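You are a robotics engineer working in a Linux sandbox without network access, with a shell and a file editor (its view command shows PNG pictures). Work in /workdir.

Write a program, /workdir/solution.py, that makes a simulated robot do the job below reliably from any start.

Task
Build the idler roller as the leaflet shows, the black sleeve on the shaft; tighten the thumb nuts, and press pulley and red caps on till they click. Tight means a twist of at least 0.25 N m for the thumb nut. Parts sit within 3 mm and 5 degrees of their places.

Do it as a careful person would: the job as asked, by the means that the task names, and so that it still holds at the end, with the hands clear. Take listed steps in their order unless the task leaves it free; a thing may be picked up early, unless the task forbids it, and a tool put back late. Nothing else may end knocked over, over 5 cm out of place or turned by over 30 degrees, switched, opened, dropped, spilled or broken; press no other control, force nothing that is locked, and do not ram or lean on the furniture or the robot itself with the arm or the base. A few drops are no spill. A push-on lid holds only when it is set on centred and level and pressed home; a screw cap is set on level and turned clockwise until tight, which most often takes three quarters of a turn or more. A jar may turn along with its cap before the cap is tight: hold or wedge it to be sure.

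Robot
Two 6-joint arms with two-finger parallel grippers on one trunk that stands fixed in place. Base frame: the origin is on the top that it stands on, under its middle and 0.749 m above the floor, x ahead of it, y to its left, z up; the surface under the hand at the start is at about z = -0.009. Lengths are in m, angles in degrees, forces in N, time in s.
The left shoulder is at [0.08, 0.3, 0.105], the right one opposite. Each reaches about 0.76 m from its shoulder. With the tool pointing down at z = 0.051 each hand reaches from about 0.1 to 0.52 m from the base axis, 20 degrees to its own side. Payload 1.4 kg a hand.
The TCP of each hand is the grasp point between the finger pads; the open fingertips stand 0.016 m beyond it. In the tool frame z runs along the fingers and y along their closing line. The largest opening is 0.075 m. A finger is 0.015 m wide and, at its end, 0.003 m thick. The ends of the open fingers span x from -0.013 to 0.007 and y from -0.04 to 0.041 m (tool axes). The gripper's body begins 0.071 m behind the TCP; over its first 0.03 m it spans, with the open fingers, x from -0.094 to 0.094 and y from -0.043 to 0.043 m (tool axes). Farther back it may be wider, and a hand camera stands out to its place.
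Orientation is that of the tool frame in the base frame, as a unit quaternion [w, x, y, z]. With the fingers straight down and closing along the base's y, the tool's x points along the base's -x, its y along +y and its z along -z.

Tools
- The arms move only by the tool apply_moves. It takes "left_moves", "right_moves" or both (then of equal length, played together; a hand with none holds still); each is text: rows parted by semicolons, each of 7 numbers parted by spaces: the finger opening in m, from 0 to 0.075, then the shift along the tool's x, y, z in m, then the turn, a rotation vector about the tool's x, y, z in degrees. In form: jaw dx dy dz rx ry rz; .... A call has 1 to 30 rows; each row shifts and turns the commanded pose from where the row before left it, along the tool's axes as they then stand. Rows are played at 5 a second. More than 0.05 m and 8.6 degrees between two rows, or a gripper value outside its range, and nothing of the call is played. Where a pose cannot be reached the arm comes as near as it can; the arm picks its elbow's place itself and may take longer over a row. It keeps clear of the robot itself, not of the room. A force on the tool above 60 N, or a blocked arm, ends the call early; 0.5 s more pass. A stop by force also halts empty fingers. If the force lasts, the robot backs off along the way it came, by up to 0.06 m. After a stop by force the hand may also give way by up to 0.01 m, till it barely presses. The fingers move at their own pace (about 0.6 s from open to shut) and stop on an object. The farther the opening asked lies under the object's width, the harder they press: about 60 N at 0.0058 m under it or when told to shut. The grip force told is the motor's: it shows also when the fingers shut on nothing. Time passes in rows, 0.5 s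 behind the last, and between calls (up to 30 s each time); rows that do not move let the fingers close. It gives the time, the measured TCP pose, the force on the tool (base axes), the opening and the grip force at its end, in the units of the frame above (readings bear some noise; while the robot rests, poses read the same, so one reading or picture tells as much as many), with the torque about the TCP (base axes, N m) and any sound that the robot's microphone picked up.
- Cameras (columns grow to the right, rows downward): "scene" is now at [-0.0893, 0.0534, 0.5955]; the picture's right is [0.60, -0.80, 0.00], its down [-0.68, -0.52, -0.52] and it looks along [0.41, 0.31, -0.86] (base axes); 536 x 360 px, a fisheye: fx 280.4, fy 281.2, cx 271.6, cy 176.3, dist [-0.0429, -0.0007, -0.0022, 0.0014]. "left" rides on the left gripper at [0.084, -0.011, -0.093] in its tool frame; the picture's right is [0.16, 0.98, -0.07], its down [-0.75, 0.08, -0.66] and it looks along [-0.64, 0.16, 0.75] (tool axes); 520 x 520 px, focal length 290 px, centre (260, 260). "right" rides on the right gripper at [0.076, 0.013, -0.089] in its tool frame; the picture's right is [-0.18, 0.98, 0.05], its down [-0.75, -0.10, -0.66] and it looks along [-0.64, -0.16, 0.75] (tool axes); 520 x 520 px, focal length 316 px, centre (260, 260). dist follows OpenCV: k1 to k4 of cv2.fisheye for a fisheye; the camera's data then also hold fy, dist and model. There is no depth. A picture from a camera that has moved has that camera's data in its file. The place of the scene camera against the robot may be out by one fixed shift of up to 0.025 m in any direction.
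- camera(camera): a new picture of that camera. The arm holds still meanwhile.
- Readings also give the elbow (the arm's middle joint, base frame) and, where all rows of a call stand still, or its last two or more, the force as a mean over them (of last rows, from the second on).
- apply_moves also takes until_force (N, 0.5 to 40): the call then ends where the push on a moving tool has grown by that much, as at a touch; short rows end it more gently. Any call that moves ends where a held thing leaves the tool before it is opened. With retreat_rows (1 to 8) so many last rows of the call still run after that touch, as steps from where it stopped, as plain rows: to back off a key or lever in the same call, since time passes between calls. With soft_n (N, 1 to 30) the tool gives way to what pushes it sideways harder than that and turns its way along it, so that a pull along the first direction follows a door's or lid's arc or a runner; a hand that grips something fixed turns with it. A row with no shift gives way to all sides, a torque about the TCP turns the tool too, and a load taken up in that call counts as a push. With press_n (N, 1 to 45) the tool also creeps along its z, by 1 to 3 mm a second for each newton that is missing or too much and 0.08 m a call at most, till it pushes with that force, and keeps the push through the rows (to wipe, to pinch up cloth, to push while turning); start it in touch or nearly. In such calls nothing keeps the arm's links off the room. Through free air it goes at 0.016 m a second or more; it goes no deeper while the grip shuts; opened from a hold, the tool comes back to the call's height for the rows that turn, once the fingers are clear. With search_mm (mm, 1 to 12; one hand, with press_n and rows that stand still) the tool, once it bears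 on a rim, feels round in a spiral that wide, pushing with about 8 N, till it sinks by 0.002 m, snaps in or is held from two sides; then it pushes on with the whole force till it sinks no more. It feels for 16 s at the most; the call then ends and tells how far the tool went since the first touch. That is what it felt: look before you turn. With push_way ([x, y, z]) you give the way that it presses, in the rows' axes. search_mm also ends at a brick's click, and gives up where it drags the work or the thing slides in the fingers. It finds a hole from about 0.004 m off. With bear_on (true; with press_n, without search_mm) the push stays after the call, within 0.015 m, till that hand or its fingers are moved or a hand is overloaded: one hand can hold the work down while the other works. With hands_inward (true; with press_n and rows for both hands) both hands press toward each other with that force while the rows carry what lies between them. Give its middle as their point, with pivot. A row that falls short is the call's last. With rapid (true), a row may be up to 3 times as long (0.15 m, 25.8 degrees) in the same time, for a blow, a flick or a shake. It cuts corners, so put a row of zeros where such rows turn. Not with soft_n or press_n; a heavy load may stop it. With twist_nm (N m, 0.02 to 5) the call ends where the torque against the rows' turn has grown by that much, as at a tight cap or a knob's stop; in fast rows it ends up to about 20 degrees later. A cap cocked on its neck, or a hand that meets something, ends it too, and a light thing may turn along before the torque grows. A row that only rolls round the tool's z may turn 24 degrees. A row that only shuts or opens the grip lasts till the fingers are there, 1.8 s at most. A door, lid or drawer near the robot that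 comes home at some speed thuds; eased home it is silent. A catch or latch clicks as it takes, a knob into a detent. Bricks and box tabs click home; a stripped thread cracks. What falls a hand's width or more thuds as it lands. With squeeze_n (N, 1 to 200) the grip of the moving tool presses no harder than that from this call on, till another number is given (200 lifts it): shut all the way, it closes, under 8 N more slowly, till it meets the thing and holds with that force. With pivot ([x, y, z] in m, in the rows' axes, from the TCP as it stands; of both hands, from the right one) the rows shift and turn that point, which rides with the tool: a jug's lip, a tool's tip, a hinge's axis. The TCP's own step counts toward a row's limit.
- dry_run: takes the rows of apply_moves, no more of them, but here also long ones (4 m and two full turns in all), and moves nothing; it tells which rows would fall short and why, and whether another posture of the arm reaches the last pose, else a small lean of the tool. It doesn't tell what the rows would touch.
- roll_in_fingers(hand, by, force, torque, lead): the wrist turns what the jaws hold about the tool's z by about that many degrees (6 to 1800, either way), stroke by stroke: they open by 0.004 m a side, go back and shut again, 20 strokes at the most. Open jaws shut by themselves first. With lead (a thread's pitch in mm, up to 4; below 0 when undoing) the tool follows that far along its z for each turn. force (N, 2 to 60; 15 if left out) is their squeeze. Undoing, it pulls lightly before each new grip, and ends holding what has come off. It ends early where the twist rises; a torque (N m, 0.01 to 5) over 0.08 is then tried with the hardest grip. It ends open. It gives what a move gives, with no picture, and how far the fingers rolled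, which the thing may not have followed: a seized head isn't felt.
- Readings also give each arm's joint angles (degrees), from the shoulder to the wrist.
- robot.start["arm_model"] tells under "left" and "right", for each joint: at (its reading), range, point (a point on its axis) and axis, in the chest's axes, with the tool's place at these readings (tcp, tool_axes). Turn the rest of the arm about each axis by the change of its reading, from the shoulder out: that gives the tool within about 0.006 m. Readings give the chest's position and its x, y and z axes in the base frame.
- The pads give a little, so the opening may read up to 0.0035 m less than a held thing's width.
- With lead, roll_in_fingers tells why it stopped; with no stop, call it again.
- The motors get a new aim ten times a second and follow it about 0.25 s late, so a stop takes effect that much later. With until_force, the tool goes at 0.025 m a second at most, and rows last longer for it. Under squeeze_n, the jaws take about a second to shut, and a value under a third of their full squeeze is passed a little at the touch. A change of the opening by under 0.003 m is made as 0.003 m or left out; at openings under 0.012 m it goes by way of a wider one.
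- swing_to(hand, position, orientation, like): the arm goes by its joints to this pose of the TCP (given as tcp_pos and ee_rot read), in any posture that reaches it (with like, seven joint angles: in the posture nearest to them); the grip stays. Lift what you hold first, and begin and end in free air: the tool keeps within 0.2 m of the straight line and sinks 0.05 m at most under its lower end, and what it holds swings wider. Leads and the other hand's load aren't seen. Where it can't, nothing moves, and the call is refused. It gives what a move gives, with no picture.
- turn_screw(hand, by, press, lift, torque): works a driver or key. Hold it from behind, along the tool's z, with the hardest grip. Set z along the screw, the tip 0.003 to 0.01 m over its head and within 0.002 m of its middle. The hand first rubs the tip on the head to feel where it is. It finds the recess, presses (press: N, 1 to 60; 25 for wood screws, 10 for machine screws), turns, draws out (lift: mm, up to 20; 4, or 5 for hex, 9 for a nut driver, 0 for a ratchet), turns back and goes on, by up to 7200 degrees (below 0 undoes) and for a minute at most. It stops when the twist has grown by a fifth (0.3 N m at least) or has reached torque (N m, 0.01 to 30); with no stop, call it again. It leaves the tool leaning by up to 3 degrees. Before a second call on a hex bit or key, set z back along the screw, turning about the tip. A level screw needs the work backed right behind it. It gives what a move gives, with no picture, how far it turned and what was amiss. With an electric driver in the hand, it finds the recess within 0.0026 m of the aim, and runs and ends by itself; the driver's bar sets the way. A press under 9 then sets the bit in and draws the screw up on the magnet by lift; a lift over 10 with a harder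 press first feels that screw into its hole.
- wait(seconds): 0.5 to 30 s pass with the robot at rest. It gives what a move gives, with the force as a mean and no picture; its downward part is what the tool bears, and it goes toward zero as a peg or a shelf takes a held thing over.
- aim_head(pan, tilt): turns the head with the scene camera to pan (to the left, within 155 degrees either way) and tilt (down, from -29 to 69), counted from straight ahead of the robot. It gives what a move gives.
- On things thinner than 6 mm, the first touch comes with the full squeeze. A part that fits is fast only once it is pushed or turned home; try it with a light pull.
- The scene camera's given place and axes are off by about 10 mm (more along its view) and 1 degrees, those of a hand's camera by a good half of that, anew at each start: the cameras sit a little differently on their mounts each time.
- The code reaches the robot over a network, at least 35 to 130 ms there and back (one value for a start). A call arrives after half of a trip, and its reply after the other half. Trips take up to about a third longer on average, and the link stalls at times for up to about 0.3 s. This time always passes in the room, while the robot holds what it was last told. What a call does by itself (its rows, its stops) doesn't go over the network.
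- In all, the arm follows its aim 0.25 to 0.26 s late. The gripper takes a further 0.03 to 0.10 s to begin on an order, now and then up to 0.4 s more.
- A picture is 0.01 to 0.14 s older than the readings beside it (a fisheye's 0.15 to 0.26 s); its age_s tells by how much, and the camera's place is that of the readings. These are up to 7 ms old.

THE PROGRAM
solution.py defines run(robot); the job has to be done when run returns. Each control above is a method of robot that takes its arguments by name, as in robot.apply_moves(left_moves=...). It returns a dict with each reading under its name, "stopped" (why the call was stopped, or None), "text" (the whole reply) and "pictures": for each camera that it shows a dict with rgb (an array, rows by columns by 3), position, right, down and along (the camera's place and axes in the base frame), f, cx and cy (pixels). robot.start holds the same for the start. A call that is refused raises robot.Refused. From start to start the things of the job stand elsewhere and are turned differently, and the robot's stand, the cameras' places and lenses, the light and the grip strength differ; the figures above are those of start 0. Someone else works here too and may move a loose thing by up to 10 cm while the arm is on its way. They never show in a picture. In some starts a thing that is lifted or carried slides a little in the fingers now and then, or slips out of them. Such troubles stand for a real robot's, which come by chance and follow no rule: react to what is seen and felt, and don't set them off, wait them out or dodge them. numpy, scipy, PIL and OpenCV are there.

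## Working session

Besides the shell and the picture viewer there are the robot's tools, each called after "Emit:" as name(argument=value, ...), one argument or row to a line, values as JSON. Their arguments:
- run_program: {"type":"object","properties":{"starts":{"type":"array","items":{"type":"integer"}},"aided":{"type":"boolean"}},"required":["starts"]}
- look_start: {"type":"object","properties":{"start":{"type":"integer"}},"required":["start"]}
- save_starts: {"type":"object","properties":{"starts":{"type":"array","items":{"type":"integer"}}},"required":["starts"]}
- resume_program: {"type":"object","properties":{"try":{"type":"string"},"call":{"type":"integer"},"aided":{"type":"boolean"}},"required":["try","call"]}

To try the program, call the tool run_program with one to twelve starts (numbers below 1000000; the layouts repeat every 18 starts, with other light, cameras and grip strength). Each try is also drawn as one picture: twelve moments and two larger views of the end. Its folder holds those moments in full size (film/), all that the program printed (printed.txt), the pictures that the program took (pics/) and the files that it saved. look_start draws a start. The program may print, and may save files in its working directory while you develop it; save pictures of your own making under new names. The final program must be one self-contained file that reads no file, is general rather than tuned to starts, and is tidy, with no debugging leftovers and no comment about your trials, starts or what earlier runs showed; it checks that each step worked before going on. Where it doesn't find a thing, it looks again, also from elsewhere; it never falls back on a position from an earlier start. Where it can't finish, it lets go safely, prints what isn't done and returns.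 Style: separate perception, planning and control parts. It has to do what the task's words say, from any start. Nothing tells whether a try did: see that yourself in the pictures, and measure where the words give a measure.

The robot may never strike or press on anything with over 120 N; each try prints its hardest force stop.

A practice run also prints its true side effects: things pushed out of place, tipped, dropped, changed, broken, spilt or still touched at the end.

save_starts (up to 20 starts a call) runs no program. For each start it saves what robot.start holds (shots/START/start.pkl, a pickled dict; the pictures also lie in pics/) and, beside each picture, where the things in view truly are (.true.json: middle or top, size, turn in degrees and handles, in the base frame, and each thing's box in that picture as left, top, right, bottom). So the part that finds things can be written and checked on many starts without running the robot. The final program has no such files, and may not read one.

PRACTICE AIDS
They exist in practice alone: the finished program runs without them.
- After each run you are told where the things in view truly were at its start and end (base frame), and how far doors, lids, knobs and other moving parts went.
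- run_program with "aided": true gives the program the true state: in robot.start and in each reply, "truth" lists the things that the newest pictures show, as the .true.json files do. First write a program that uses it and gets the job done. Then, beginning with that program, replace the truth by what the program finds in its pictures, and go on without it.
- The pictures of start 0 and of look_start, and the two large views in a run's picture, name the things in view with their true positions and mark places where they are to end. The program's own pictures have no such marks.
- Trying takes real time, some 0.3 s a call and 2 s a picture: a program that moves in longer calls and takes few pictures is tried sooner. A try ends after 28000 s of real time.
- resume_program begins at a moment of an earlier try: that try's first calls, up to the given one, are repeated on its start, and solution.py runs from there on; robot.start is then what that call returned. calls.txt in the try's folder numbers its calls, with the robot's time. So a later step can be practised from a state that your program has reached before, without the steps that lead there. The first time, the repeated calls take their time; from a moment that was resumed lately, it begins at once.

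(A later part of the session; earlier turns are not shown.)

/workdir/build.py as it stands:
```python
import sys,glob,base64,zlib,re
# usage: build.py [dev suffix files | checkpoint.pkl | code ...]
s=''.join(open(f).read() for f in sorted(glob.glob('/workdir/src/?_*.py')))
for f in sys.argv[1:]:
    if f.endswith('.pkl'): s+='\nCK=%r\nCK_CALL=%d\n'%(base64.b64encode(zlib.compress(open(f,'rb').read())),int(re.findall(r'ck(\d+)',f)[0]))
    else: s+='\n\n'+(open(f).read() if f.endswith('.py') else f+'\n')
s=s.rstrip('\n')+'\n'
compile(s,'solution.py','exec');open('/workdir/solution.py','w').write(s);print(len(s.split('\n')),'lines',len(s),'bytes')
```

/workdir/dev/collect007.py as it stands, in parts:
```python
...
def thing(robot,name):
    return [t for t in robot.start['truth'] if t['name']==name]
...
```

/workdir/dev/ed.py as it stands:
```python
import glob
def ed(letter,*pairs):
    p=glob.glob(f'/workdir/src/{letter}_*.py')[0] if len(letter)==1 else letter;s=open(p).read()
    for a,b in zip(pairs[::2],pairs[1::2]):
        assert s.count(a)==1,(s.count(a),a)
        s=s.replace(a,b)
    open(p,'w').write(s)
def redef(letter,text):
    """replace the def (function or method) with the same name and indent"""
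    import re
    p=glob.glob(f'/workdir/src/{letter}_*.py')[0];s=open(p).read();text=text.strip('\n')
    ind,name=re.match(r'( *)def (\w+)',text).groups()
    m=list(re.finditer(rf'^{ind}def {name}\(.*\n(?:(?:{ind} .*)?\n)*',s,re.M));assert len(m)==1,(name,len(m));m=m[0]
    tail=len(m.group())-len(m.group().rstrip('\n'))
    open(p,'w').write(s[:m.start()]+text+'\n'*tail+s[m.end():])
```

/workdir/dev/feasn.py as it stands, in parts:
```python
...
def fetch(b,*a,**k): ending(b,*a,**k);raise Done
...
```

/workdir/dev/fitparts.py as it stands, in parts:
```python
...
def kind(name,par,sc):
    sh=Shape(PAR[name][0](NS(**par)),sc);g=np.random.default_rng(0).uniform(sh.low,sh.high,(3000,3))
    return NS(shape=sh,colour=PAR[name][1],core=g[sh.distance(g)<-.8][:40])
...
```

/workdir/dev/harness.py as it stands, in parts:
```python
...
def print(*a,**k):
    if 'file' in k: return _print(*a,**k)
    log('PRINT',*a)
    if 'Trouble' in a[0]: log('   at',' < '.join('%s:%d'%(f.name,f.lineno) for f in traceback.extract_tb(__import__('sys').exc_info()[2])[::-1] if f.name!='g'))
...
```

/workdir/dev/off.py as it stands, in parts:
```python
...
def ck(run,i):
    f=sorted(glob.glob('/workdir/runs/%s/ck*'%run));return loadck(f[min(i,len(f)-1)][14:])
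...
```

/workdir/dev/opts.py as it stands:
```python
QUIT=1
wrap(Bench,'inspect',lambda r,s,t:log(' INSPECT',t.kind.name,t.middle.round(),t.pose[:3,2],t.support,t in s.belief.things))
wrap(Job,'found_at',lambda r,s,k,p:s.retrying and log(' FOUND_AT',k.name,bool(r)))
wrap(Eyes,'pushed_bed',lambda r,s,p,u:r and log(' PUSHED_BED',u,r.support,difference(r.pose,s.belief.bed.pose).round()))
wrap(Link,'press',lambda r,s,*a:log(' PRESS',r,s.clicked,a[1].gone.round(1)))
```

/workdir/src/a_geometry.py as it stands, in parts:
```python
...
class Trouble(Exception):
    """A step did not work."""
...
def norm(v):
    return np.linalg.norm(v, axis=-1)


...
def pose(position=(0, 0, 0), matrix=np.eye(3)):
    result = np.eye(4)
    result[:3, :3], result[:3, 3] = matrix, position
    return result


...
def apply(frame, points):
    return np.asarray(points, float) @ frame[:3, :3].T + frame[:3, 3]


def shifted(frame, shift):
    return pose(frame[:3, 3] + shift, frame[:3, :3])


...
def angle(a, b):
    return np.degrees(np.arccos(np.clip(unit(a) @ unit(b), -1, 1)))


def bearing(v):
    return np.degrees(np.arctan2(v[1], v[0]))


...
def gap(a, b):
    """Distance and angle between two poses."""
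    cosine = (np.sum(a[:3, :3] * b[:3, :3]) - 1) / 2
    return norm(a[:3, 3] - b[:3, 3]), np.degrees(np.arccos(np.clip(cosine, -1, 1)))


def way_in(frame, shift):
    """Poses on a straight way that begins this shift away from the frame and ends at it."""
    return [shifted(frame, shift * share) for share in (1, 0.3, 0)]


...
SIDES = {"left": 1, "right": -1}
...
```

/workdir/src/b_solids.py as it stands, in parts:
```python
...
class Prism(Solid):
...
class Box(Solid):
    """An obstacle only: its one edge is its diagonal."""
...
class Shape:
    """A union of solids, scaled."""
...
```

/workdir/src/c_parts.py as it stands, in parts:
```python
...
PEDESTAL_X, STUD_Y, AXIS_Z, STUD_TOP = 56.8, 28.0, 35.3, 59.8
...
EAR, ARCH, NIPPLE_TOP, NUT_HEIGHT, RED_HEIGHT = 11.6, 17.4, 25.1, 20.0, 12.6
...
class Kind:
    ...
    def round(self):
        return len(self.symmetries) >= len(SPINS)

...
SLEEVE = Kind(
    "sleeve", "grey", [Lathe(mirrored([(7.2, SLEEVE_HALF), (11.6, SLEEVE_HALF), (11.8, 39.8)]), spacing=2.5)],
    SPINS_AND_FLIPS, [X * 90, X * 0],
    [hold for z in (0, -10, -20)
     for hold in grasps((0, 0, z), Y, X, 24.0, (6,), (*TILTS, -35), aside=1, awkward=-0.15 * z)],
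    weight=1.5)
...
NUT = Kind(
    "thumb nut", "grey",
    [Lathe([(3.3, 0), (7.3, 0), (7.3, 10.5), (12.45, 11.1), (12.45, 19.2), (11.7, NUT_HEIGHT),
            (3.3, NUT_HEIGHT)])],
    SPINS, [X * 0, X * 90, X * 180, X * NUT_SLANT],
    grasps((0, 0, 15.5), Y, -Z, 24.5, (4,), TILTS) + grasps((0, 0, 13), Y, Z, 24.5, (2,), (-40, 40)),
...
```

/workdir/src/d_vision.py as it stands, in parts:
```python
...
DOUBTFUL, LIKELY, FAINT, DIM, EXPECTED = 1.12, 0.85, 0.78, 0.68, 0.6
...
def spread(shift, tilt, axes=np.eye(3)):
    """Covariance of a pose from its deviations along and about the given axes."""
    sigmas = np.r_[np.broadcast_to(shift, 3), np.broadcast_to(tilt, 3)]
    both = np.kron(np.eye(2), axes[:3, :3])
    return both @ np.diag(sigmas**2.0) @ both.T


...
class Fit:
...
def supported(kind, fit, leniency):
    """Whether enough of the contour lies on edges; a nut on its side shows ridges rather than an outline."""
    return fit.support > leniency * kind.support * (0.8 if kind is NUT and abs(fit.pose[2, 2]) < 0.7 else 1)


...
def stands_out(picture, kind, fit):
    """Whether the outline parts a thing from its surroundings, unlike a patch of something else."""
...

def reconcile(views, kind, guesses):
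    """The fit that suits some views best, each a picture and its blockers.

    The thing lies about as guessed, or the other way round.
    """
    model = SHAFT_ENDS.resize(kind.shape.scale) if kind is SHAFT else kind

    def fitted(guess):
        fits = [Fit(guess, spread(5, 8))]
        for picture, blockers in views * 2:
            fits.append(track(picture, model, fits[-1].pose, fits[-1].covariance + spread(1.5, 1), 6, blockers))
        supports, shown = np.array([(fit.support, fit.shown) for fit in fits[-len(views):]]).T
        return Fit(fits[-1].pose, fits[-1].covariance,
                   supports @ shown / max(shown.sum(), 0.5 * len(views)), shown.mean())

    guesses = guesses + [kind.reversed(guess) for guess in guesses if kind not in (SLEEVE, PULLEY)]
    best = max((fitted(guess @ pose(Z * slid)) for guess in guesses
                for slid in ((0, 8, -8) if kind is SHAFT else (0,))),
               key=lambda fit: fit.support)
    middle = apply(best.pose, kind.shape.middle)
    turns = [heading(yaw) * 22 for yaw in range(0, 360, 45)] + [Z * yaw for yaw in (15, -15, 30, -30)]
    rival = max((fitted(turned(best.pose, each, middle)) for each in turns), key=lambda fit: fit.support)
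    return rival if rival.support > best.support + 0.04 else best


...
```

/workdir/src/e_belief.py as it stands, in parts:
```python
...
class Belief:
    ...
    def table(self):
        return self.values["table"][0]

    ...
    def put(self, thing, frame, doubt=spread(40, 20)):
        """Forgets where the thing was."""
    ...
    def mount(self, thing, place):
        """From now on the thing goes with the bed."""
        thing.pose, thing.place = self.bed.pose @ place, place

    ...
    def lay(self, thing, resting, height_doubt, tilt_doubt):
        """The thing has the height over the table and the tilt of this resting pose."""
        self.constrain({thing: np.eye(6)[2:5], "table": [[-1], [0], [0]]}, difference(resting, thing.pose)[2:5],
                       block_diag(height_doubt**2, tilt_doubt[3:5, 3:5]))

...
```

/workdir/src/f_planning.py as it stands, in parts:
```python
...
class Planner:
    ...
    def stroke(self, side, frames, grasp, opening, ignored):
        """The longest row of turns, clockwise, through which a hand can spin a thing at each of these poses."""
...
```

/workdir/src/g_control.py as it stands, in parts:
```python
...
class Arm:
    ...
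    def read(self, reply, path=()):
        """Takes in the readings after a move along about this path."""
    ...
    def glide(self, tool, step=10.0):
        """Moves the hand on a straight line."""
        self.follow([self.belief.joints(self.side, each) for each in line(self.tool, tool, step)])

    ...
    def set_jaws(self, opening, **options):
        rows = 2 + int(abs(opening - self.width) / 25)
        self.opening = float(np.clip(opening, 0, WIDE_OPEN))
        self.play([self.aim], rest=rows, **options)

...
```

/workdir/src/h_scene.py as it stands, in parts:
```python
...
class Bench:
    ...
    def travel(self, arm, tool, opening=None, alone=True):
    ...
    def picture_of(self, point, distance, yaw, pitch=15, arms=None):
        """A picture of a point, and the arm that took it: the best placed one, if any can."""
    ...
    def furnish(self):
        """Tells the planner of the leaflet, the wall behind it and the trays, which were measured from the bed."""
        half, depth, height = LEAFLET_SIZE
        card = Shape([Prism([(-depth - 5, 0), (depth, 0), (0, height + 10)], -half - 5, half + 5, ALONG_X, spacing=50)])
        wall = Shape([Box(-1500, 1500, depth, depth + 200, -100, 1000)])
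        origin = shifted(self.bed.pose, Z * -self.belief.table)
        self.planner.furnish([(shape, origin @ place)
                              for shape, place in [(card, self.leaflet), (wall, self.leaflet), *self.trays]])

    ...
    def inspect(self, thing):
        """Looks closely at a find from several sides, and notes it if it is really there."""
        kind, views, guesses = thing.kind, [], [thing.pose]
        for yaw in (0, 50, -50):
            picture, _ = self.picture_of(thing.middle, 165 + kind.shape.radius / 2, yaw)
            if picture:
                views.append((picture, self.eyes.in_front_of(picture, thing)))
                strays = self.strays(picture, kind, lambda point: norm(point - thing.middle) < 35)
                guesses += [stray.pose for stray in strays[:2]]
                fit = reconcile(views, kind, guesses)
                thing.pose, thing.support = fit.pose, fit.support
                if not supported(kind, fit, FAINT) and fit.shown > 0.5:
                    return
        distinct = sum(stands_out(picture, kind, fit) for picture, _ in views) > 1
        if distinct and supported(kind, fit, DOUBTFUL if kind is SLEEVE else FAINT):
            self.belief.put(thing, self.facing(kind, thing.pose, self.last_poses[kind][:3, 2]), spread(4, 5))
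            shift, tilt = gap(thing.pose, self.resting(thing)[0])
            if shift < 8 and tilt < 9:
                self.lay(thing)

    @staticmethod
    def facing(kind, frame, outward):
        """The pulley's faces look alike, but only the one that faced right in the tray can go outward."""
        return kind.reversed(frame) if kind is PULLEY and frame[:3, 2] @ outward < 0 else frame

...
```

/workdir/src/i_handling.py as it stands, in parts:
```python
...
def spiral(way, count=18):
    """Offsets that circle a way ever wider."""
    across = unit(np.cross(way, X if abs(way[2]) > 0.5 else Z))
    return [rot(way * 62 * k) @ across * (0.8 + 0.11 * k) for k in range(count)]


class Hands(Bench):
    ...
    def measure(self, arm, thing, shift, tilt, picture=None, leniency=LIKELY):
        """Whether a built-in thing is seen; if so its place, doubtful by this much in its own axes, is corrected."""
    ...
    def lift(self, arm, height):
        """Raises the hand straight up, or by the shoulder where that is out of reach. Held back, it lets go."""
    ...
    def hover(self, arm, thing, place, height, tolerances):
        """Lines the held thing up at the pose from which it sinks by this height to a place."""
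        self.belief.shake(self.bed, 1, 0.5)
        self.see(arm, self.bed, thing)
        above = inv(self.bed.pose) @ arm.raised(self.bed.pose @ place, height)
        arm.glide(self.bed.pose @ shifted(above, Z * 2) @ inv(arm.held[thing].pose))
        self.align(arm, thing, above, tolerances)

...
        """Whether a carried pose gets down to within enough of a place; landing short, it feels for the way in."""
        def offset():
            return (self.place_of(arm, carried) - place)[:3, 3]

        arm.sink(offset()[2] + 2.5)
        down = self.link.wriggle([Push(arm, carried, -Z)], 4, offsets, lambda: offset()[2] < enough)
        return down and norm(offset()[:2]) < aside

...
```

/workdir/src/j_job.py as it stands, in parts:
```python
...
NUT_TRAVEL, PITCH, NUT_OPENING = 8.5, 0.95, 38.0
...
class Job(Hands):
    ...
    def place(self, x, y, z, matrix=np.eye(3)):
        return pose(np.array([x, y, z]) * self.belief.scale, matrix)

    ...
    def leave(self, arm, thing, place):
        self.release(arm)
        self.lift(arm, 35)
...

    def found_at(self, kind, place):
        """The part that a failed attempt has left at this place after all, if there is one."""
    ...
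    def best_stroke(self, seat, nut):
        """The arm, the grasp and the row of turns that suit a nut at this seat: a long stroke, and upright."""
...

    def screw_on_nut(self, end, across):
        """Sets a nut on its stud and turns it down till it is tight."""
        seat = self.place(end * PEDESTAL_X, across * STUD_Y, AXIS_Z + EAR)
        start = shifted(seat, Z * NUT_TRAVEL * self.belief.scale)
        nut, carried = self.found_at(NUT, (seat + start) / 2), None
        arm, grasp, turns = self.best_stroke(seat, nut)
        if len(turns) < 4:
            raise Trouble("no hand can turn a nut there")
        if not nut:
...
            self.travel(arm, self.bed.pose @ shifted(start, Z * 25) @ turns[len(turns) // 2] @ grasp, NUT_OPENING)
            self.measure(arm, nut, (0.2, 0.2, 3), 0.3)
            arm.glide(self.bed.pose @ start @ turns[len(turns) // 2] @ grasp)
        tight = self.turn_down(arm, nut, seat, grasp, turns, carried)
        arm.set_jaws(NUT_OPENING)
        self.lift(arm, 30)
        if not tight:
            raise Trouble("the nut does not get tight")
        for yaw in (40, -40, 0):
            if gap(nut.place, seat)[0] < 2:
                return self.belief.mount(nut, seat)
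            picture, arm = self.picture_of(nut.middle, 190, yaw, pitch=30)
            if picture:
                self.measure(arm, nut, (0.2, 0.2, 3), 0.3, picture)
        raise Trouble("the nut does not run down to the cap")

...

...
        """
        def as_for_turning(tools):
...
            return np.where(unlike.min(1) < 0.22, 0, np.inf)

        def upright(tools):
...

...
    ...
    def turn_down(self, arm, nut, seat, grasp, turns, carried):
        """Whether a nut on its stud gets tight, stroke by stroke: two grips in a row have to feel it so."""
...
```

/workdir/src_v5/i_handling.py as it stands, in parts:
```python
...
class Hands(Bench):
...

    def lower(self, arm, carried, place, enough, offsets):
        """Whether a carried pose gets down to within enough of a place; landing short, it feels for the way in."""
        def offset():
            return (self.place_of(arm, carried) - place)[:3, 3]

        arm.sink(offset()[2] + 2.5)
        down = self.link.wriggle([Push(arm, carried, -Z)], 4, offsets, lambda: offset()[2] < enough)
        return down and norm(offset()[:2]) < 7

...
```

```bash
cd /workdir && cat > /tmp/e1.py <<'EOF'
exec(open('/workdir/dev/ed.py').read())
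redef('j','''
    def screw_on_nut(self, end, across):
        """Sets a nut on its stud and turns it down till it is tight."""
        seat = self.place(end * PEDESTAL_X, across * STUD_Y, AXIS_Z + EAR)
        start = shifted(seat, Z * NUT_TRAVEL * self.belief.scale)
        nut, carried = self.found_at(NUT, (seat + start) / 2), None
        arm, grasp, turns = self.best_stroke(seat, nut)
        if len(turns) < 4:
            raise Trouble("no hand can turn a nut there")
        if not nut:
            nut, carried = self.set_on_nut(start, arm, self.bed.pose @ seat @ turns @ grasp)
        if carried is None:
            self.travel(arm, self.bed.pose @ shifted(start, Z * 25) @ turns[len(turns) // 2] @ grasp, NUT_OPENING)
            self.measure(arm, nut, (0.2, 0.2, 3), 0.3)
            arm.glide(self.bed.pose @ start @ turns[len(turns) // 2] @ grasp)
        tight = self.turn_down(arm, nut, seat, grasp, turns, carried)
        arm.set_jaws(NUT_OPENING)
        self.lift(arm, 30)
        if not tight:
            raise Trouble("the nut does not get tight")
        for yaw in (40, -40, 0):
            if gap(nut.place, seat)[0] < 2:
                return self.belief.mount(nut, seat)
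            picture, arm = self.picture_of(nut.middle, 190, yaw, pitch=30)
            if picture:
                self.measure(arm, nut, (0.2, 0.2, 3), 0.3, picture)
        raise Trouble("the nut does not run down to the cap")

    def set_on_nut(self, start, arm, stroke):
        """Sets a nut on its stud with an upright hand, in which the camera sees best how it sits.

        Returns the nut, and its pose in the tool if the arm still holds it, ready for a stroke through these poses.
        """
        def as_for_turning(tools):
            unlike = np.linalg.norm((tools[:, None] - stroke)[..., :3, :3], axis=(2, 3))
            return np.where(unlike.min(1) < 0.22, 0, np.inf)

        def upright(tools):
            return 100 * (1 + tools[:, 2, 2])

        slanted = angle(stroke[0, :3, 2], -Z) > 15
        sides, wish = (tuple(SIDES), upright) if slanted else ((arm.side,), as_for_turning)
        arm, nut, (*_, start) = self.fetch(NUT, way_in(start, Z * 25), sides, wish)
        self.hover(arm, nut, shifted(start, Z * 4), 4, (0.5, 0.5, 2, 1.5, 1.5, 30))
        if not self.lower(arm, arm.held[nut].pose, start, 1.5, spiral(Z), aside=3.5):
            raise Trouble("the nut does not go onto its stud")
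        if slanted:
            self.leave(arm, nut, start)
            return nut, None
        self.belief.mount(nut, start)
        return nut, arm.held.pop(nut).pose
''')
ed('i','def lower(self, arm, carried, place, enough, offsets):','def lower(self, arm, carried, place, enough, offsets, aside=7):',
   'norm(offset()[:2]) < 7','norm(offset()[:2]) < aside')
EOF
python /tmp/e1.py; grep -n "def mount" -A12 src/e_*.py; grep -n "def put" -A14 src/e_*.py; grep -n "def lay" -A14 src/e_*.py; cat dev/feasn.py; cat dev/off.py; grep -n "class Shape" -A40 src/b_*.py; grep -n "class Prism" -A30 src/b_*.py; grep -n "def find_leaflet" -A45 src/d_*.py
```

```text
130:    def mount(self, thing, place):
131-        """From now on the thing goes with the bed."""
132-        thing.pose, thing.place = self.bed.pose @ place, place
133-
134-    def matrix(self, slopes):
135-        result = np.zeros((len(next(iter(slopes.values()))), len(self.covariance)))
136-        for key, slope in slopes.items():
137-            result[:, self.slots[key]] = slope
138-        return result
139-
140-    def doubt(self, slopes):
141-        return slopes @ self.covariance @ slopes.T
142-
110:    def put(self, thing, frame, doubt=spread(40, 20)):
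111-        """Forgets where the thing was."""
112-        if thing not in self.slots:
113-            self.add(thing, None, doubt)
114-        if thing not in self.things:
115-            self.things.append(thing)
116-        thing.pose, thing.place, slot = frame, None, self.slots[thing]
117-        self.covariance[slot] = self.covariance[:, slot] = 0
118-        self.covariance[slot, slot] = doubt
119-
120-    def shake(self, thing, shift, yaw):
121-        """The thing may have slid over the table by about this much."""
122-        slot = self.slots[thing]
123-        self.covariance[slot, slot] += spread((shift, shift, 0), (0, 0, yaw))
124-
166:    def lay(self, thing, resting, height_doubt, tilt_doubt):
167-        """The thing has the height over the table and the tilt of this resting pose."""
168-        self.constrain({thing: np.eye(6)[2:5], "table": [[-1], [0], [0]]}, difference(resting, thing.pose)[2:5],
169-                       block_diag(height_doubt**2, tilt_doubt[3:5, 3:5]))
170-
171-    def tie(self, thing, place, doubt):
172-        """The thing is about at this place on the bed."""
173-        self.put(thing, self.bed.pose @ place)
174-        self.constrain({thing: np.eye(6), self.bed: -lever(thing.pose, self.bed.pose)}, np.zeros(6), doubt)
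175-
176-    def hand_slopes(self, side, joints, frame):
177-        """How the place of a pose, as reckoned through this arm, depends on the arm's errors."""
178-        tool, by_joints = self.tool(side, joints), jacobian(side, joints + self.values[side, "offsets"], frame[:3, 3])
179-        return {(side, "offsets"): -by_joints, (side, "wobble"): -by_joints,
180-                (side, "base"): -lever(frame, self.values[side, "base"]),
# feas.py RUNPREFIX: offline feasibility of every placing, push and nut stroke
exec(open('/workdir/dev/off.py').read())
class Done(Exception): pass
def ending(b,kind,places,sides=tuple(SIDES),wish=Errand.wish):
    e=Errand([b.bed.pose@p for p in places],sides,wish);t=(b.belief.loose([kind]) or [Thing(kind,np.eye(4))])[0]
    for res in (4,1):
        o=[(*b.planner.reach(s,t,e,g,w,GAP_TO_LEAVE,res),s,g,w) for s in sides for g,w in zip(kind.grasps,kind.widths)]
        o=[x for x in o if x[1] is not None]
        if o: break
    OUT.append('%s%d%s'%(kind.name.split()[-1][:2],len(o),'!'*(res==1)))
    if not o: raise Done
    c,spin,s,g,w=min(o,key=lambda x:x[0]);return b.arms[s],t,np.array(places)@spin,g,w
def setarm(b,a,tool): a.slack=np.zeros(6);a.motors=a.aim=b.belief.joints(a.side,tool)
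def push(b,side,point,way,force,opening,others,run_up,tag):
    T=b.planner.pushing(side,point,way,force,opening,[b.arms[OPPOSITE[side]].joints,*others],run_up)
    OUT.append(tag+('-NONE' if T is None else '%d'%angle(T[:3,2],way)))
    if T is None: raise Done
    setarm(b,b.arms[side],T)
def fetch(b,*a,**k): ending(b,*a,**k);raise Done
def thread(b,kind,half,later,wish):
    outside = b.on_axis(SHAFT_FORWARD + SHAFT_HALF + half + 5)
    places = [shifted(b.on_axis(MOUTH_X + half), Z * 45), shifted(outside, Z * 35), outside, b.on_axis(MOUTH_X + half)]
    a,t,(_,over,outside,ready,*later),g,w=ending(b,kind,places+later,('right',),wish)
    setarm(b,a,b.bed.pose@outside@g);a.width=w;sh=b.belief.all(SHAFT)[0];b.belief.mount(sh,b.on_axis(SHAFT_FORWARD));way=b.bed.pose[:3,0]
    others=[b.belief.joints('right',b.bed.pose@shifted(p,X*25.5)@g) for p in later];head=apply(sh.pose,-Z*SHAFT_HALF*b.belief.scale)
    push(b,'left',head,way,10,0,others,25,'L')
    if kind is PULLEY:
        b.belief.mount(t,b.on_axis(MOUTH_X+PULLEY_HALF));setarm(b,a,shifted(b.bed.pose@later[0]@g,Z*35))
        push(b,'left',head,way,51,0,[],3,'L');b.arms['left'].width=0
        push(b,'right',apply(t.pose,(0,2,PULLEY_HALF)),-way,51,20,[],0,'R')
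    raise Done
Job.fetch=fetch;Job.thread=thread;Job.inspect=lambda *a:0
_bs=Job.best_stroke
def bs(b,*a):
    r=_bs(b,*a);OUT.append('[%d/%d]'%(len(r[2]),angle(r[1][:3,2],-Z)+.5));return r
Job.best_stroke=bs
for d in sorted(glob.glob('/workdir/runs/'+sys.argv[1]+'*')):
    run=d[14:];OUT=[];cks={}
    for i in range(len(glob.glob(d+'/ck*'))): cks[ck(run,i).dev_done]=i
    for i in range(10,14):
        if i not in cks: continue
        b=ck(run,cks[i]);b.retrying=False;b.vain_presses=0
        if len(cks)>16 and i>5 and i+1 in cks: b=ck(run,cks[i+1]);b.retrying=False
        for s,a in b.arms.items(): a.slack=np.zeros(6);a.motors=a.aim=b.planner.parkings[s]
        try: list(b.steps())[i][1]()
        except Done: pass
        except Trouble as e: OUT.append('TROUBLE')
    print(run[:3],run[9:].rjust(3),' '.join(OUT),flush=True)
# offline: load a checkpoint;  b=loadck(path)
exec(open('/workdir/dev/lib.py').read());use('abcdefghij',globals())
import os;os.chdir('/tmp')
exec(open('/workdir/dev/harness.py').read());DV.robot=None;print=_print
def loadck(p):
    b=_U(open('/workdir/runs/'+p,'rb')).load();b.belief.resize();b.planner.goals=[];b.planner.mishaps=[];b.furnish();return b
def at_call(b,run,call):
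    """puts things and arms as they were in the picture nearest to the call"""
    R=[r for r in load(run,'pics.pkl') if 'side' in r];r=min(R,key=lambda r:abs(r['call']-call))
    K={k.name:k for k in (BED,*PARTS)};b.belief.things=[b.bed]+[Thing(K[n],p) for n,p in r['things'] if n!='bed']
    for s,a in b.arms.items():
        a.slack=np.zeros(6);a.motors=a.aim=r['joints'] if s==r['side'] else b.planner.parking(s)
    return r
import glob
def ck(run,i):
    f=sorted(glob.glob('/workdir/runs/%s/ck*'%run));return loadck(f[min(i,len(f)-1)][14:])
def desc(l): return l and (l.side[0],[i for i,g in enumerate(l.thing.kind.grasps) if np.allclose(g,l.grasp)][0],l.stopover and l.stopover.stations[-1][:3,3].round().tolist())
153:class Shape:
154-    """A union of solids, scaled."""
155-
156-    def __init__(self, solids, scale=1.0):
157-        self.solids, self.scale = solids, scale
158-        self.points, self.lengths, self.tangents, self.first, self.second = (
159-            np.concatenate([getattr(solid, name) for solid in solids])
160-            for name in ("points", "lengths", "tangents", "first", "second"))
161-        self.points = self.points * scale
162-        self.weights = np.minimum(self.lengths / 1.5, 1.0)
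163-        self.round = len(solids) == 1 and isinstance(solids[0], Lathe) and not solids[0].half
164-        self.sharp = np.sum(self.first * self.second, 1) < 0.6
165-        self.low, self.high = self.points.min(0), self.points.max(0)
166-        self.middle, self.radius = (self.low + self.high) / 2, norm(self.high - self.low) / 2
167-
168-    def distance(self, points):
169-        return np.min([solid.distance(points / self.scale) for solid in self.solids], 0) * self.scale
170-
171-    def hides(self, eye, points, depth=0.25):
172-        """Which points' lines of sight pass more than depth inside this shape."""
173-        points, eye = points / self.scale, eye / self.scale
174-        hidden = np.zeros(len(points), bool)
175-        ray = np.where(eye == points, 1e-9, eye - points)
176-        grow = max(0.0, -depth)
177-        for solid in self.solids:
178-            a, b = (solid.low - grow - points) / ray, (solid.high + grow - points) / ray
179-            enter = np.maximum(np.minimum(a, b).max(1), 0)
180-            leave = np.minimum(np.maximum(a, b).min(1), 1)
181-            i = np.flatnonzero((leave > enter + 1e-3) & ~hidden)
182-            if len(i):
183-                t = enter[i, None] + (leave - enter)[i, None] * np.linspace(0.01, 0.99, 24)
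184-                samples = points[i, None] + t[..., None] * ray[i, None]
185-                hidden[i] = solid.distance(samples).min(1) < -depth
186-        return hidden
187-
188-    def contour(self, eye):
189-        """Indices of the points on outlines and sharp edges that are seen from eye."""
190-        ray = eye - self.points
191-        first, second = np.sum(ray * self.first, 1) > 0, np.sum(ray * self.second, 1) > 0
192-        index = np.flatnonzero((first != second) | (self.sharp & first))
193-        return index[~self.hides(eye, self.points[index])]
64:class Prism(Solid):
65-    def __init__(self, polygon, z0, z1, frame=np.eye(4), spacing=2.0):
66-        edges = []
67-        for a, b, normal, before in polygon_sides(polygon):
68-            edges += [([*a, z0], [*b, z0], [*normal, 0], -Z), ([*a, z1], [*b, z1], [*normal, 0], Z),
69-                      ([*a, z0], [*a, z1], [*normal, 0], [*before, 0])]
70-        super().__init__(edges, frame, spacing)
71-        self.outline, self.z0, self.z1 = Outline(polygon), z0, z1
72-
73-    def distance(self, points):
74-        x, y, z = np.moveaxis(apply(self.local, points), -1, 0)
75-        return np.maximum(self.outline(x, y), np.maximum(self.z0 - z, z - self.z1))
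76-
77-
78-class Box(Solid):
79-    """An obstacle only: its one edge is its diagonal."""
80-
81-    def __init__(self, *bounds):
82-        super().__init__([(bounds[::2], bounds[1::2], Z, Z)], np.eye(4), 2.0)
83-
84-    def distance(self, points):
85-        outside = np.maximum(self.low - points, points - self.high)
86-        return norm(np.maximum(outside, 0)) + np.minimum(outside.max(-1), 0)
87-
88-
89-class Lathe(Solid):
90-    """A profile of (radius, z) turned about z, fully or through the half with y > 0."""
91-
92-    def __init__(self, profile, frame=np.eye(4), half=False, facets=40, spacing=1.5):
93-        def at(p, t):
94-            return [p[0] * np.cos(t), p[0] * np.sin(t), p[1]]
504:def find_leaflet(picture, bed):
505-    """The pose of the card that stands behind the bed, by the outline of its face."""
506-    half, depth, height = LEAFLET_SIZE
507-    corners = np.array([(-half, -depth, 0), (half, -depth, 0), (half, 0, height), (-half, 0, height)])
508-    sides = np.roll(corners, -1, 0) - corners
509-    points = np.vstack([corners + share * sides for share in np.linspace(0.03, 0.97, 16)])
510-    tangents = np.tile(unit(sides), (16, 1))
511-    places = apply(bed, list(itertools.product(range(-220, 221, 7), range(170, 420, 6), [0])))
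512-    best = (-1, None)
513-    for yaw in np.arange(-40, 41, 2.0):
514-        axes = rot(Z * yaw) @ bed[:3, :3]
515-        pixels, ahead = (picture.project(places[:, None] + p @ axes.T) for p in (points, points + tangents))
516-        scores = picture.agreement(pixels, unit(ahead - pixels)[..., ::-1] * [1, -1], 3)
517-        best = max(best, (scores.max(), pose(places[scores.argmax()], axes)), key=lambda each: each[0])
518-    return best[1]
519-
520-
```

```bash
cd /workdir && diff -rq src src_v5; grep -n "def set_on_nut" src/j_job.py; grep -n "class Outline" -A22 src/b_*.py; grep -n "LEAFLET_SIZE" src/*.py; cat > /tmp/lf.py <<'EOF'
exec(open('/workdir/dev/off.py').read())
for d in sorted(glob.glob('/workdir/runs/062*'))+sorted(glob.glob('/workdir/runs/059*')):
    run=d[14:];b=ck(run,1)
    L=shifted(b.bed.pose,Z*-b.belief.table)@b.leaflet
    print(run,int(run.split('start')[1])%18,L[:3,3].round(),round(bearing(L[:3,1]),1),b.bed.pose[:3,3].round(),round(bearing(b.bed.pose[:3,1]),1))
EOF
python /tmp/lf.py
```

```text
Files src/i_handling.py and src_v5/i_handling.py differ
Files src/j_job.py and src_v5/j_job.py differ
332:    def set_on_nut(self, start, arm, stroke):
26:class Outline:
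27-    """Signed distance to a polygon, from a table."""
28-
29-    CELLS = 5.0
30-
31-    def __init__(self, polygon):
32-        polygon = np.array(polygon, float)
33-        self.low = polygon.min(0) - 6
34-        self.size = np.ceil((polygon.max(0) + 6 - self.low) * self.CELLS).astype(int)
35-        inside = np.zeros(self.size[::-1], np.uint8)
36-        corners = np.round((polygon - self.low) * self.CELLS * 16).astype(np.int32)
37-        cv2.fillPoly(inside, [corners], 1, shift=4)
38-        self.table = (cv2.distanceTransform(1 - inside, cv2.DIST_L2, 5) + inside
39-                      - cv2.distanceTransform(inside, cv2.DIST_L2, 5)) / self.CELLS
40-
41-    def __call__(self, a, b):
42-        i, j = (a - self.low[0]) * self.CELLS, (b - self.low[1]) * self.CELLS
43-        column, row = np.clip(i, 0, self.size[0] - 1), np.clip(j, 0, self.size[1] - 1)
44-        return (self.table[(row + 0.5).astype(int), (column + 0.5).astype(int)]
45-                + np.hypot(i - column, j - row) / self.CELLS)
46-
47-
48-class Solid:
src/c_parts.py:17:LEAFLET_SIZE = (210.0, 96.0, 265.0)     # half width, half depth, height
src/d_vision.py:506:    half, depth, height = LEAFLET_SIZE
src/h_scene.py:96:        half, depth, height = LEAFLET_SIZE
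062_start109 1 [591. 281.  -0.] 11.0 [312. 324.  -7.] 17.0
062_start111 3 [574.  93.  -0.] 3.3 [276.  95.  -2.] 7.3
062_start114 6 [ 639. -128.   -0.] -9.5 [364.  24.  -3.] -25.5
062_start115 7 [622.  84.  -0.] -7.2 [335.  95.  -3.] -11.2
062_start116 8 [627.  83.  -0.] -1.2 [307.  80.  -5.] -1.2
062_start118 10 [647.  99.  -0.] 13.6 [310. 175.  -6.] -0.4
062_start120 12 [ 490. -373.    0.] 1.7 [ 246. -217.   -1.] -16.3
062_start122 14 [ 629. -172.   -0.] 3.2 [ 315. -182.   -8.] 1.2
062_start123 15 [628. 158.   0.] -0.8 [333. 133.  -2.] -6.8
062_start124 16 [ 570. -110.    0.] -42.6 [378. 105.  -3.] -58.6
062_start125 17 [584.  36.  -0.] -35.0 [345. 165.  -3.] -17.0
062_start138 12 [ 543. -412.   -0.] -5.4 [ 243. -218.   -1.] -17.4
059_start101 11 [ 588. -292.   -0.] 4.1 [ 357. -195.   -5.] 14.1
059_start102 12 [ 516. -374.    0.] -1.2 [ 242. -219.   -2.] -17.2
059_start103 13 [604.  -3.  -0.] -6.7 [302.  54.  -5.] -8.7
059_start105 15 [633. 158.  -0.] -2.1 [333. 137.  -3.] -6.1
059_start106 16 [ 565. -108.   -0.] -51.1 [377. 104.  -3.] -59.1
059_start107 17 [582.  50.  -0.] -33.1 [345. 164.  -2.] -17.1
059_start90 0 [652. 135.  -0.] -14.6 [356. 180.  -7.] -22.6
059_start91 1 [520. 284.  -0.] 9.4 [310. 326.  -7.] 17.4
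059_start92 2 [ 650. -112.    0.] 11.6 [ 367. -160.   -7.] -12.4
059_start94 4 [633.  98.  -0.] -11.9 [325.  91.  -2.] -1.9
059_start95 5 [658. 222.  -0.] 10.7 [328. 123.  -8.] -5.3
059_start99 9 [551. -52.  -0.] -32.8 [377. 144.  -4.] -28.8
```

```bash
cd /workdir && cat > /tmp/e2.py <<'EOF'
exec(open('/workdir/dev/ed.py').read())
ed('h','''        """Tells the planner of the leaflet, the wall behind it and the trays, which were measured from the bed."""
''','''        """Tells the planner of the leaflet, the wall behind it and the trays, which were measured from the bed.

        The wall may not run quite as the leaflet seems to, so it counts as bent forward on either side of it.
        """
''',
'''        wall = Shape([Box(-1500, 1500, depth, depth + 200, -100, 1000)])
''','''        plan = [(-1500, -180), (-half, depth), (half, depth), (1500, -180), (1500, 400), (-1500, 400)]
        wall = Shape([Prism(np.array(plan) / 20, -5, 50, spacing=20)], scale=20)
''',
'fit = reconcile(views, kind, guesses)','fit = reconcile(views, kind, guesses, self.belief.table)',
'''        distinct = sum(stands_out(picture, kind, fit) for picture, _ in views) > 1
        if distinct and supported(kind, fit, DOUBTFUL if kind is SLEEVE else FAINT):
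            self.belief.put(thing, self.facing(kind, thing.pose, self.last_poses[kind][:3, 2]), spread(4, 5))
            shift, tilt = gap(thing.pose, self.resting(thing)[0])
            if shift < 8 and tilt < 9:
                self.lay(thing)
''','''        distinct = sum(stands_out(picture, kind, fit) for picture, _ in views) > len(views) / 2
        if distinct and supported(kind, fit, DOUBTFUL if kind is SLEEVE or len(views) == 1 else FAINT):
            self.belief.put(thing, self.facing(kind, thing.pose, self.last_poses[kind][:3, 2]), spread(4, 5))
            resting = self.resting(thing)[0]
            if thing.pose[2, 3] - resting[2, 3] < 8 and gap(thing.pose, resting)[1] < 9:
                self.lay(thing)
''')
ed('d','def reconcile(views, kind, guesses):','def reconcile(views, kind, guesses, table):',
'    The thing lies about as guessed, or the other way round.\n','    The thing lies about as guessed, or the other way round, and not under the height of the table.\n',
'''        return Fit(fits[-1].pose, fits[-1].covariance,
                   supports @ shown / max(shown.sum(), 0.5 * len(views)), shown.mean())
''','''        sunk = max(0, table - 3 - apply(fits[-1].pose, kind.shape.points)[:, 2].min())
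        return Fit(fits[-1].pose, fits[-1].covariance,
                   supports @ shown / max(shown.sum(), 0.5 * len(views)) - 0.02 * sunk, shown.mean())
''')
EOF
python /tmp/e2.py; grep -n "Box(" src/*.py; grep -n "^NUT = \|^SHELL = \|^CAP = \|^RED_CAP = \|^SHAFT = \|^PULLEY = \|^SLEEVE = " -A3 src/c_parts.py | cut -c1-170; (time python dev/feas.py 059 > /tmp/f059.txt 2>&1) 2>&1 | grep real & (python dev/feas.py 062 > /tmp/f062.txt 2>&1); wait; cat /tmp/f059.txt /tmp/f062.txt
```

```text
src/b_solids.py:78:class Box(Solid):
src/c_parts.py:58:    return Shape([Box(-a, a, -b, b, -10, TRAY_FLOOR)] + [Box(*rim, -10, TRAY_RIM) for rim in rims])
127:SHELL = Kind(
128-    "shell", "bronze",
129-    [Lathe(mirrored([(7.4, SHELL_HALF), (14.1, SHELL_HALF), (14.85, 14.45), (14.85, 13.3),
130-                     (14.1, 12.6), (11.0, 12.6)]), half=True)],
--
142:SHAFT = Kind(
143-    "shaft", "grey", [Lathe(SHAFT_PROFILE, spacing=3)],
144-    SPINS, [X * 90], [hold for way in (Y, -Y) for hold in grasps((0, 0, -3), way, X, 14.0, (6,), TILTS)],
145-    support=0.45, size_doubt=0.03, weight=1.8)
146:SLEEVE = Kind(
147-    "sleeve", "grey", [Lathe(mirrored([(7.2, SLEEVE_HALF), (11.6, SLEEVE_HALF), (11.8, 39.8)]), spacing=2.5)],
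148-    SPINS_AND_FLIPS, [X * 90, X * 0],
149-    [hold for z in (0, -10, -20)
--
152:PULLEY = Kind(
153-    "pulley", "yellow",
154-    [Lathe(mirrored([(7.3, 7.3), (8.1, PULLEY_HALF), (19.8, PULLEY_HALF), (20, 7.9), (20, 6),
155-                     (15.3, 1.4)]), facets=56)],
--
159:CAP = Kind(
160-    "bearing cap", "green", cap_solids(), HALF_TURN, [X * 0, Y * 90],
161-    grasps((0, -30, 6), X, -Z, 24.0, (4, 2), TILTS) + grasps((0, 0, 14), X, -Z, 24.0, (5,), TILTS, aside=1, awkward=4)
162-    + [hold for way in (Z, -Z) for y in (-22, 22)
--
165:NUT = Kind(
166-    "thumb nut", "grey",
167-    [Lathe([(3.3, 0), (7.3, 0), (7.3, 10.5), (12.45, 11.1), (12.45, 19.2), (11.7, NUT_HEIGHT),
168-            (3.3, NUT_HEIGHT)])],
--
172:RED_CAP = Kind(
173-    "red cap", "red",
174-    [Lathe([(0, 9), (3.1, 9), (3.1, 0.3), (7, 0), (7, 9.9), (5, RED_HEIGHT), (0, RED_HEIGHT)], facets=32)],
175-    SPINS, [X * 0, X * 90, X * 180],
real	4m9.639s
059 101 sh19 sh31 sh21 sl15 L41 pu9 L41 L41 R57 sh3 sh3 ca12 ca18 [29/0] nu1 [29/0] nu1 [29/0] nu1 [29/0] nu1 ca22 ca28
059 102 sh7 sh37 sh16 sl19 L36 pu11 L36 L31 R61 sh2 sh3 ca4 ca26 [29/10] nu1 [11/30] nu8
059 103 sh47 sh46 sh16 sl18 L41 pu12 L41 L31 R48 sh3 sh4 ca32 ca28 [29/0] nu1 [29/0] nu1 [29/0] nu1 [29/0] nu1 ca38 ca38
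059 105 sh42 sh18 sh17 sl14 L45 pu8 L44 L26 R51 sh1 sh4 ca32 ca12 [29/0] nu1 [29/0] nu1 [29/0] nu1 [29/0] nu1 ca33 ca23
059 106 sh47 sh18 sh16 sl13 L64 pu8 L64 L64 R48 sh1 sh1 ca30 ca10 [29/0] nu1 [29/0] nu1 [28/10] nu1 [29/0] nu1 ca42 ca22
059 107 sh36 sh20 sh18 sl10 L41 pu8 L41 L35 R54 sh1 sh3 ca23 ca12 [29/0] nu1 [29/0] nu1 [29/0] nu1 [29/0] nu1 ca32 ca23
059  90 sh21 sh20 sh20 sl8 L52 pu8 L52 L41 R61 sh2 sh2 ca12 ca12 [29/0] nu1 [29/0] nu1 [29/0] nu1 [29/0] nu1 ca30 ca24
059  91 sh17 sh14 sh13 sl5! L61 pu8 L61 L35 R40 sh2 sh2 ca10 ca12 [29/10] nu1 [29/0] nu1 [29/0] nu1 [29/0] nu1 ca22 ca21
059  92 sh24 sh30 sh16 sl23 L35 pu11 L35 L25 R54 sh2 sh3 ca14 ca22 [29/0] nu1 [29/0] nu1 [29/0] nu1 [29/0] nu1 ca26 ca33
059  94 sh44 sh35 sh16 sl18 L39 pu10 L39 L31 R43 sh1 sh4 ca34 ca26 [29/0] nu1 [29/0] nu1 [29/0] nu1 [29/0] nu1 ca35 ca29
059  95 sh42 sh26 sh17 sl15 L34 pu10 L34 L39 R51 sh2 sh4 ca32 ca15 [29/0] nu1 [29/0] nu1 [29/0] nu1 [29/0] nu1 ca38 ca27
059  99 sh29 sh20 sh21 sl9 L52 pu8 L52 L41 R58 sh2 sh1 ca12 ca12 [29/0] nu1 [29/0] nu1 [29/0] nu1 [29/0] nu1 ca31 ca22
062 109 sh23 sh21 sh14 sl5! L61 pu8 L61 L35 R40 sh2 sh2 ca14 ca14 [29/0] nu1 [29/0] nu1 [29/0] nu1 [29/0] nu1 ca22 ca21
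062 111 sh45 sh45 sh15 sl21 L48 pu11 L59 L29 R48 sh3 sh4 ca28 ca30 [29/0] nu1 [29/0] nu1 [29/0] nu1 [29/0] nu1 ca42 ca34
062 114 sh44 sh35 sh22 sl16 L31 pu10 L31 L22 R48 sh3 sh5 ca32 ca19 [29/0] nu1 [29/0] nu1 [29/0] nu1 [29/0] nu1 ca38 ca34
062 115 sh46 sh33 sh19 sl15 L31 pu10 L31 L29 R51 sh3 sh4 ca34 ca20 [29/0] nu1 [29/0] nu1 [29/0] nu1 [29/0] nu1 ca38 ca32
062 116 sh40 sh39 sh17 sl18 L34 pu11 L39 L35 R48 sh3 sh4 ca33 ca24 [29/0] nu1 [29/0] nu1 [29/0] nu1 [29/0] nu1 ca38 ca36
062 118 sh48 sh23 sh18 sl12 L44 pu8 L44 L26 R51 sh2 sh4 ca28 ca14 [29/0] nu1 [29/0] nu1 [29/0] nu1 [29/0] nu1 ca34 ca24
062 120 sh6 sh37 sh17 sl19 L36 pu12 L36 L31 R50 sh2 sh3 ca4 ca26 [29/0] nu1 [10/30] nu11 [29/0] nu1 [29/0] nu1
062 122 sh21 sh39 sh18 sl17 L41 pu10 L41 L38 R55 sh1 sh3 ca14 ca26 [29/0] nu1 [29/0] nu1 [29/0] nu1 [29/0] nu1 ca23 ca29
062 123 sh42 sh18 sh17 sl14 L44 pu8 L44 L31 R51 sh1 sh4 ca32 ca12 [29/0] nu1 [29/0] nu1 [29/0] nu1 [29/0] nu1 ca34 ca23
062 124 sh47 sh18 sh16 sl13 L64 pu8 L64 L65 R48 sh1 sh1 ca30 ca10 [29/0] nu1 [29/0] nu1 [28/10] nu1 [29/0] nu1
062 125 sh36 sh19 sh18 sl10 L41 pu8 L41 L35 R54 sh1 sh4 ca24 ca12 [29/0] nu1 [29/0] nu1 [29/0] nu1 [29/0] nu1 ca30 ca23
062 138 sh7 sh37 sh16 sl19 L36 pu12 L36 L31 R55 sh2 sh3 ca6 ca26 [29/10] nu1 [10/30] nu8 [29/0] nu1 [29/0] nu1
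```

```bash
cd /workdir && python dev/wrap.py w; python build.py dev/harness.py dev/opts.py runs/058_start102/ck0693.pkl "STOP=12" "ATTEMPTS=3" && tail -5 solution.py | cut -c1-150; cat dev/harness.py | head -90
```

```text
3193 lines 449153 bytes

STOP=12


ATTEMPTS=3
# ---- development harness ----
import pickle,time,traceback,base64,zlib,os
np.set_printoptions(precision=2,suppress=True,linewidth=200)
NAMES={'bearing shell':SHELL,'idler shaft':SHAFT,'roller sleeve':SLEEVE,'belt pulley':PULLEY,'bearing cap':CAP,'thumb nut':NUT,'nipple cap':RED_CAP,'bearing bed':BED}
class DV: calls=0;clock=0;truth=[];pics=[];f=None;n=0;bench=None;t0=time.process_time();last=None
def log(*a):
    if DV.f is None: DV.f=open('log.txt','w')
    print('%4d %6.1f'%(DV.calls,DV.clock),*[round(float(x),2) if isinstance(x,(float,np.floating)) else x for x in a],file=DV.f,flush=True)
class Proxy:
    def __init__(s,r): s.r=r;s.start=r.start;s.Refused=r.Refused
    def __getattr__(s,n):
        def f(**k):
            DV.calls+=1
            try: r=getattr(s.r,n)(**k)
            except s.Refused as e: log('REFUSED',n,str(e)[:300]);raise
            DV.clock=r.get('clock',DV.clock)
            if n=='camera': DV.truth=r.get('truth') or [];DV.n+=1
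            else: DV.last=r
            x=[l for l in r['text'].split('\n') if l.strip() and 'joints allow' not in l and not l.startswith(('left_','right_','clock','chest','head pan','stops so far'))] if n!='camera' or 'heard' in r['text'] else []
            if x or r.get('stopped'): log('  >>',n,{a:b for a,b in k.items() if 'moves' not in a and a not in('position','orientation')},' | '.join(x)[:600])
            return r
        return f
def truth_of(thing):
    c=[t for t in DV.truth if NAMES.get(t['name']) is thing.kind]
    if c:
        t=min(c,key=lambda t:norm(np.array(t['centre'])*1000-thing.middle))
        if norm(np.array(t['centre'])*1000-thing.middle)<60: return t
def wrap(cls,name,after=None,before=None):
    f=getattr(cls,name)
    def g(*a,**k):
        if before: before(*a,**k)
        r=f(*a,**k)
        if after: after(r,*a,**k)
        return r
    setattr(cls,name,g)
def rec(picture):
    if not hasattr(picture,'rec'):
        picture.rec=dict(n=DV.n,call=DV.calls,focal=picture.focal,centre=picture.centre+.5,white=picture.white,fits=[],truth=DV.truth,jpg=cv2.imencode('.jpg',picture.rgb,[1,96,cv2.IMWRITE_JPEG_SAMPLING_FACTOR,cv2.IMWRITE_JPEG_SAMPLING_FACTOR_444])[1].tobytes() if picture.size[0]!=520 else None);DV.pics.append(picture.rec)
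    return picture.rec
def _pic(p,s,arm): rec(p).update(side=arm.side,camera=p.camera,tool=arm.tool,width=arm.width,joints=arm.joints,scale=s.belief.scale,table=s.belief.table,things=[(t.kind.name,t.pose) for t in s.belief.things])
wrap(Eyes,'picture',_pic)
_refine=refine
def refine(*a,**k):
    DV.fit=_refine(*a,**k);return DV.fit
def _match(r,s,picture,thing,doubt,*a,**k):
    f=r or DV.fit;d=difference(f.pose,thing.pose)
    rec(picture)['fits'].append(dict(kind=thing.kind.name,prior=inv(picture.camera)@thing.pose,pose=inv(picture.camera)@f.pose,camera=picture.camera,doubt=doubt,ok=bool(r),support=f.support))
    log('    p%d'%DV.n,thing.kind.name,'ok' if r else 'NOT SEEN','s%.2f v%.2f'%(f.support,f.shown),d.round(1),'m%.0f'%(d@np.linalg.solve(doubt,d)))
wrap(Eyes,'match',_match)
def _settle(r,s,goal,tol,carried=np.eye(4),**k): log('   settle',r,DV.calls-DV.c0,(s.misfit(goal,tol,carried)[0]*tol).round(1))
wrap(Arm,'settle',_settle,lambda *a,**k:setattr(DV,'c0',DV.calls))
wrap(Bench,'calibrate_camera',lambda r,s,arm:log('mount',arm.side,r,s.eyes.mounts[arm.side][:3,3],s.eyes.whites[arm.side]))
def state(b):
    B=b.belief;log('scale',B.scale*100,'table',B.table)
    for s in SIDES: log(s,B.values[s,'offsets'],difference(B.values[s,'base'],pose(arm_base(s))),difference(B.values[s,'hand'],np.eye(4)))
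    for t in B.things: log('  ',t.kind.name,t.middle.round(1),t.pose[:3,2],t.pose[2,1],t.place is not None)
class _P(pickle.Pickler):
    def persistent_id(s,o):
        if isinstance(o,Proxy): return 'robot'
        if isinstance(o,Kind): return 'k'+o.name
        if isinstance(o,type) and globals().get(o.__name__) is o and o.__name__!='Rotation': return 'c'+o.__name__
        if isinstance(o,Outline): return 'none'
class _U(pickle.Unpickler):
    def persistent_load(s,i): return DV.robot if i=='robot' else None if i=='none' else globals()[i[1:]] if i[0]=='c' else [k for k in NAMES.values() if k.name==i[1:]][0]
def checkpoint(b,name):
    f=b.planner.furniture;b.planner.furniture=[];_P(open('ck%04d.pkl'%DV.calls,'wb')).dump(b);b.planner.furniture=f;log('== CHECKPOINT',name,'cpu',time.process_time()-DV.t0)
def restore(robot):
    import io
    b=_U(io.BytesIO(zlib.decompress(base64.b64decode(CK)))).load();b.belief.resize();b.planner.goals=[];b.planner.mishaps=[];b.furnish();DV.calls=CK_CALL;return b
def bedrel(t):
    u=[x for x in DV.truth if x['name']=='bearing bed']
    if u: DV.bedt=u[0]
    u=getattr(DV,'bedt',None)
    if u: return (rot(Z*-(u['yaw']%180-180))@(np.array(t['centre'])-[*u['centre'][:2],u['foot_top_z'][0]])*1000).round(1)
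def tr(b,thing):
    t=truth_of(thing)
    if t: log('  TRUTH',thing.kind.name,bedrel(t),t['yaw'],t['tilt'],'belief',apply(inv(b.bed.pose),thing.middle).round(1))
def onbed():
    return ' '.join('%s%s/%s'%(t['name'].split()[-1][:3],bedrel(t),t['tilt']) for t in DV.truth if t['name'] in NAMES and t['name']!='bearing bed' and bedrel(t) is not None and abs(bedrel(t)[0])<110 and abs(bedrel(t)[1])<50)
class Stop(Exception): pass
_print=print
def print(*a,**k):
    if 'file' in k: return _print(*a,**k)
    log('PRINT',*a)
    if 'Trouble' in a[0]: log('   at',' < '.join('%s:%d'%(f.name,f.lineno) for f in traceback.extract_tb(__import__('sys').exc_info()[2])[::-1] if f.name!='g'))
_persist=Job.persist
def persist(b,name,step):
    names=[n for n,_ in b.steps()];i=names.index(name) if name in names else 99
    if i<getattr(b,'dev_done',0): return True
    if i>=globals().get('STOP',999): raise Stop
```

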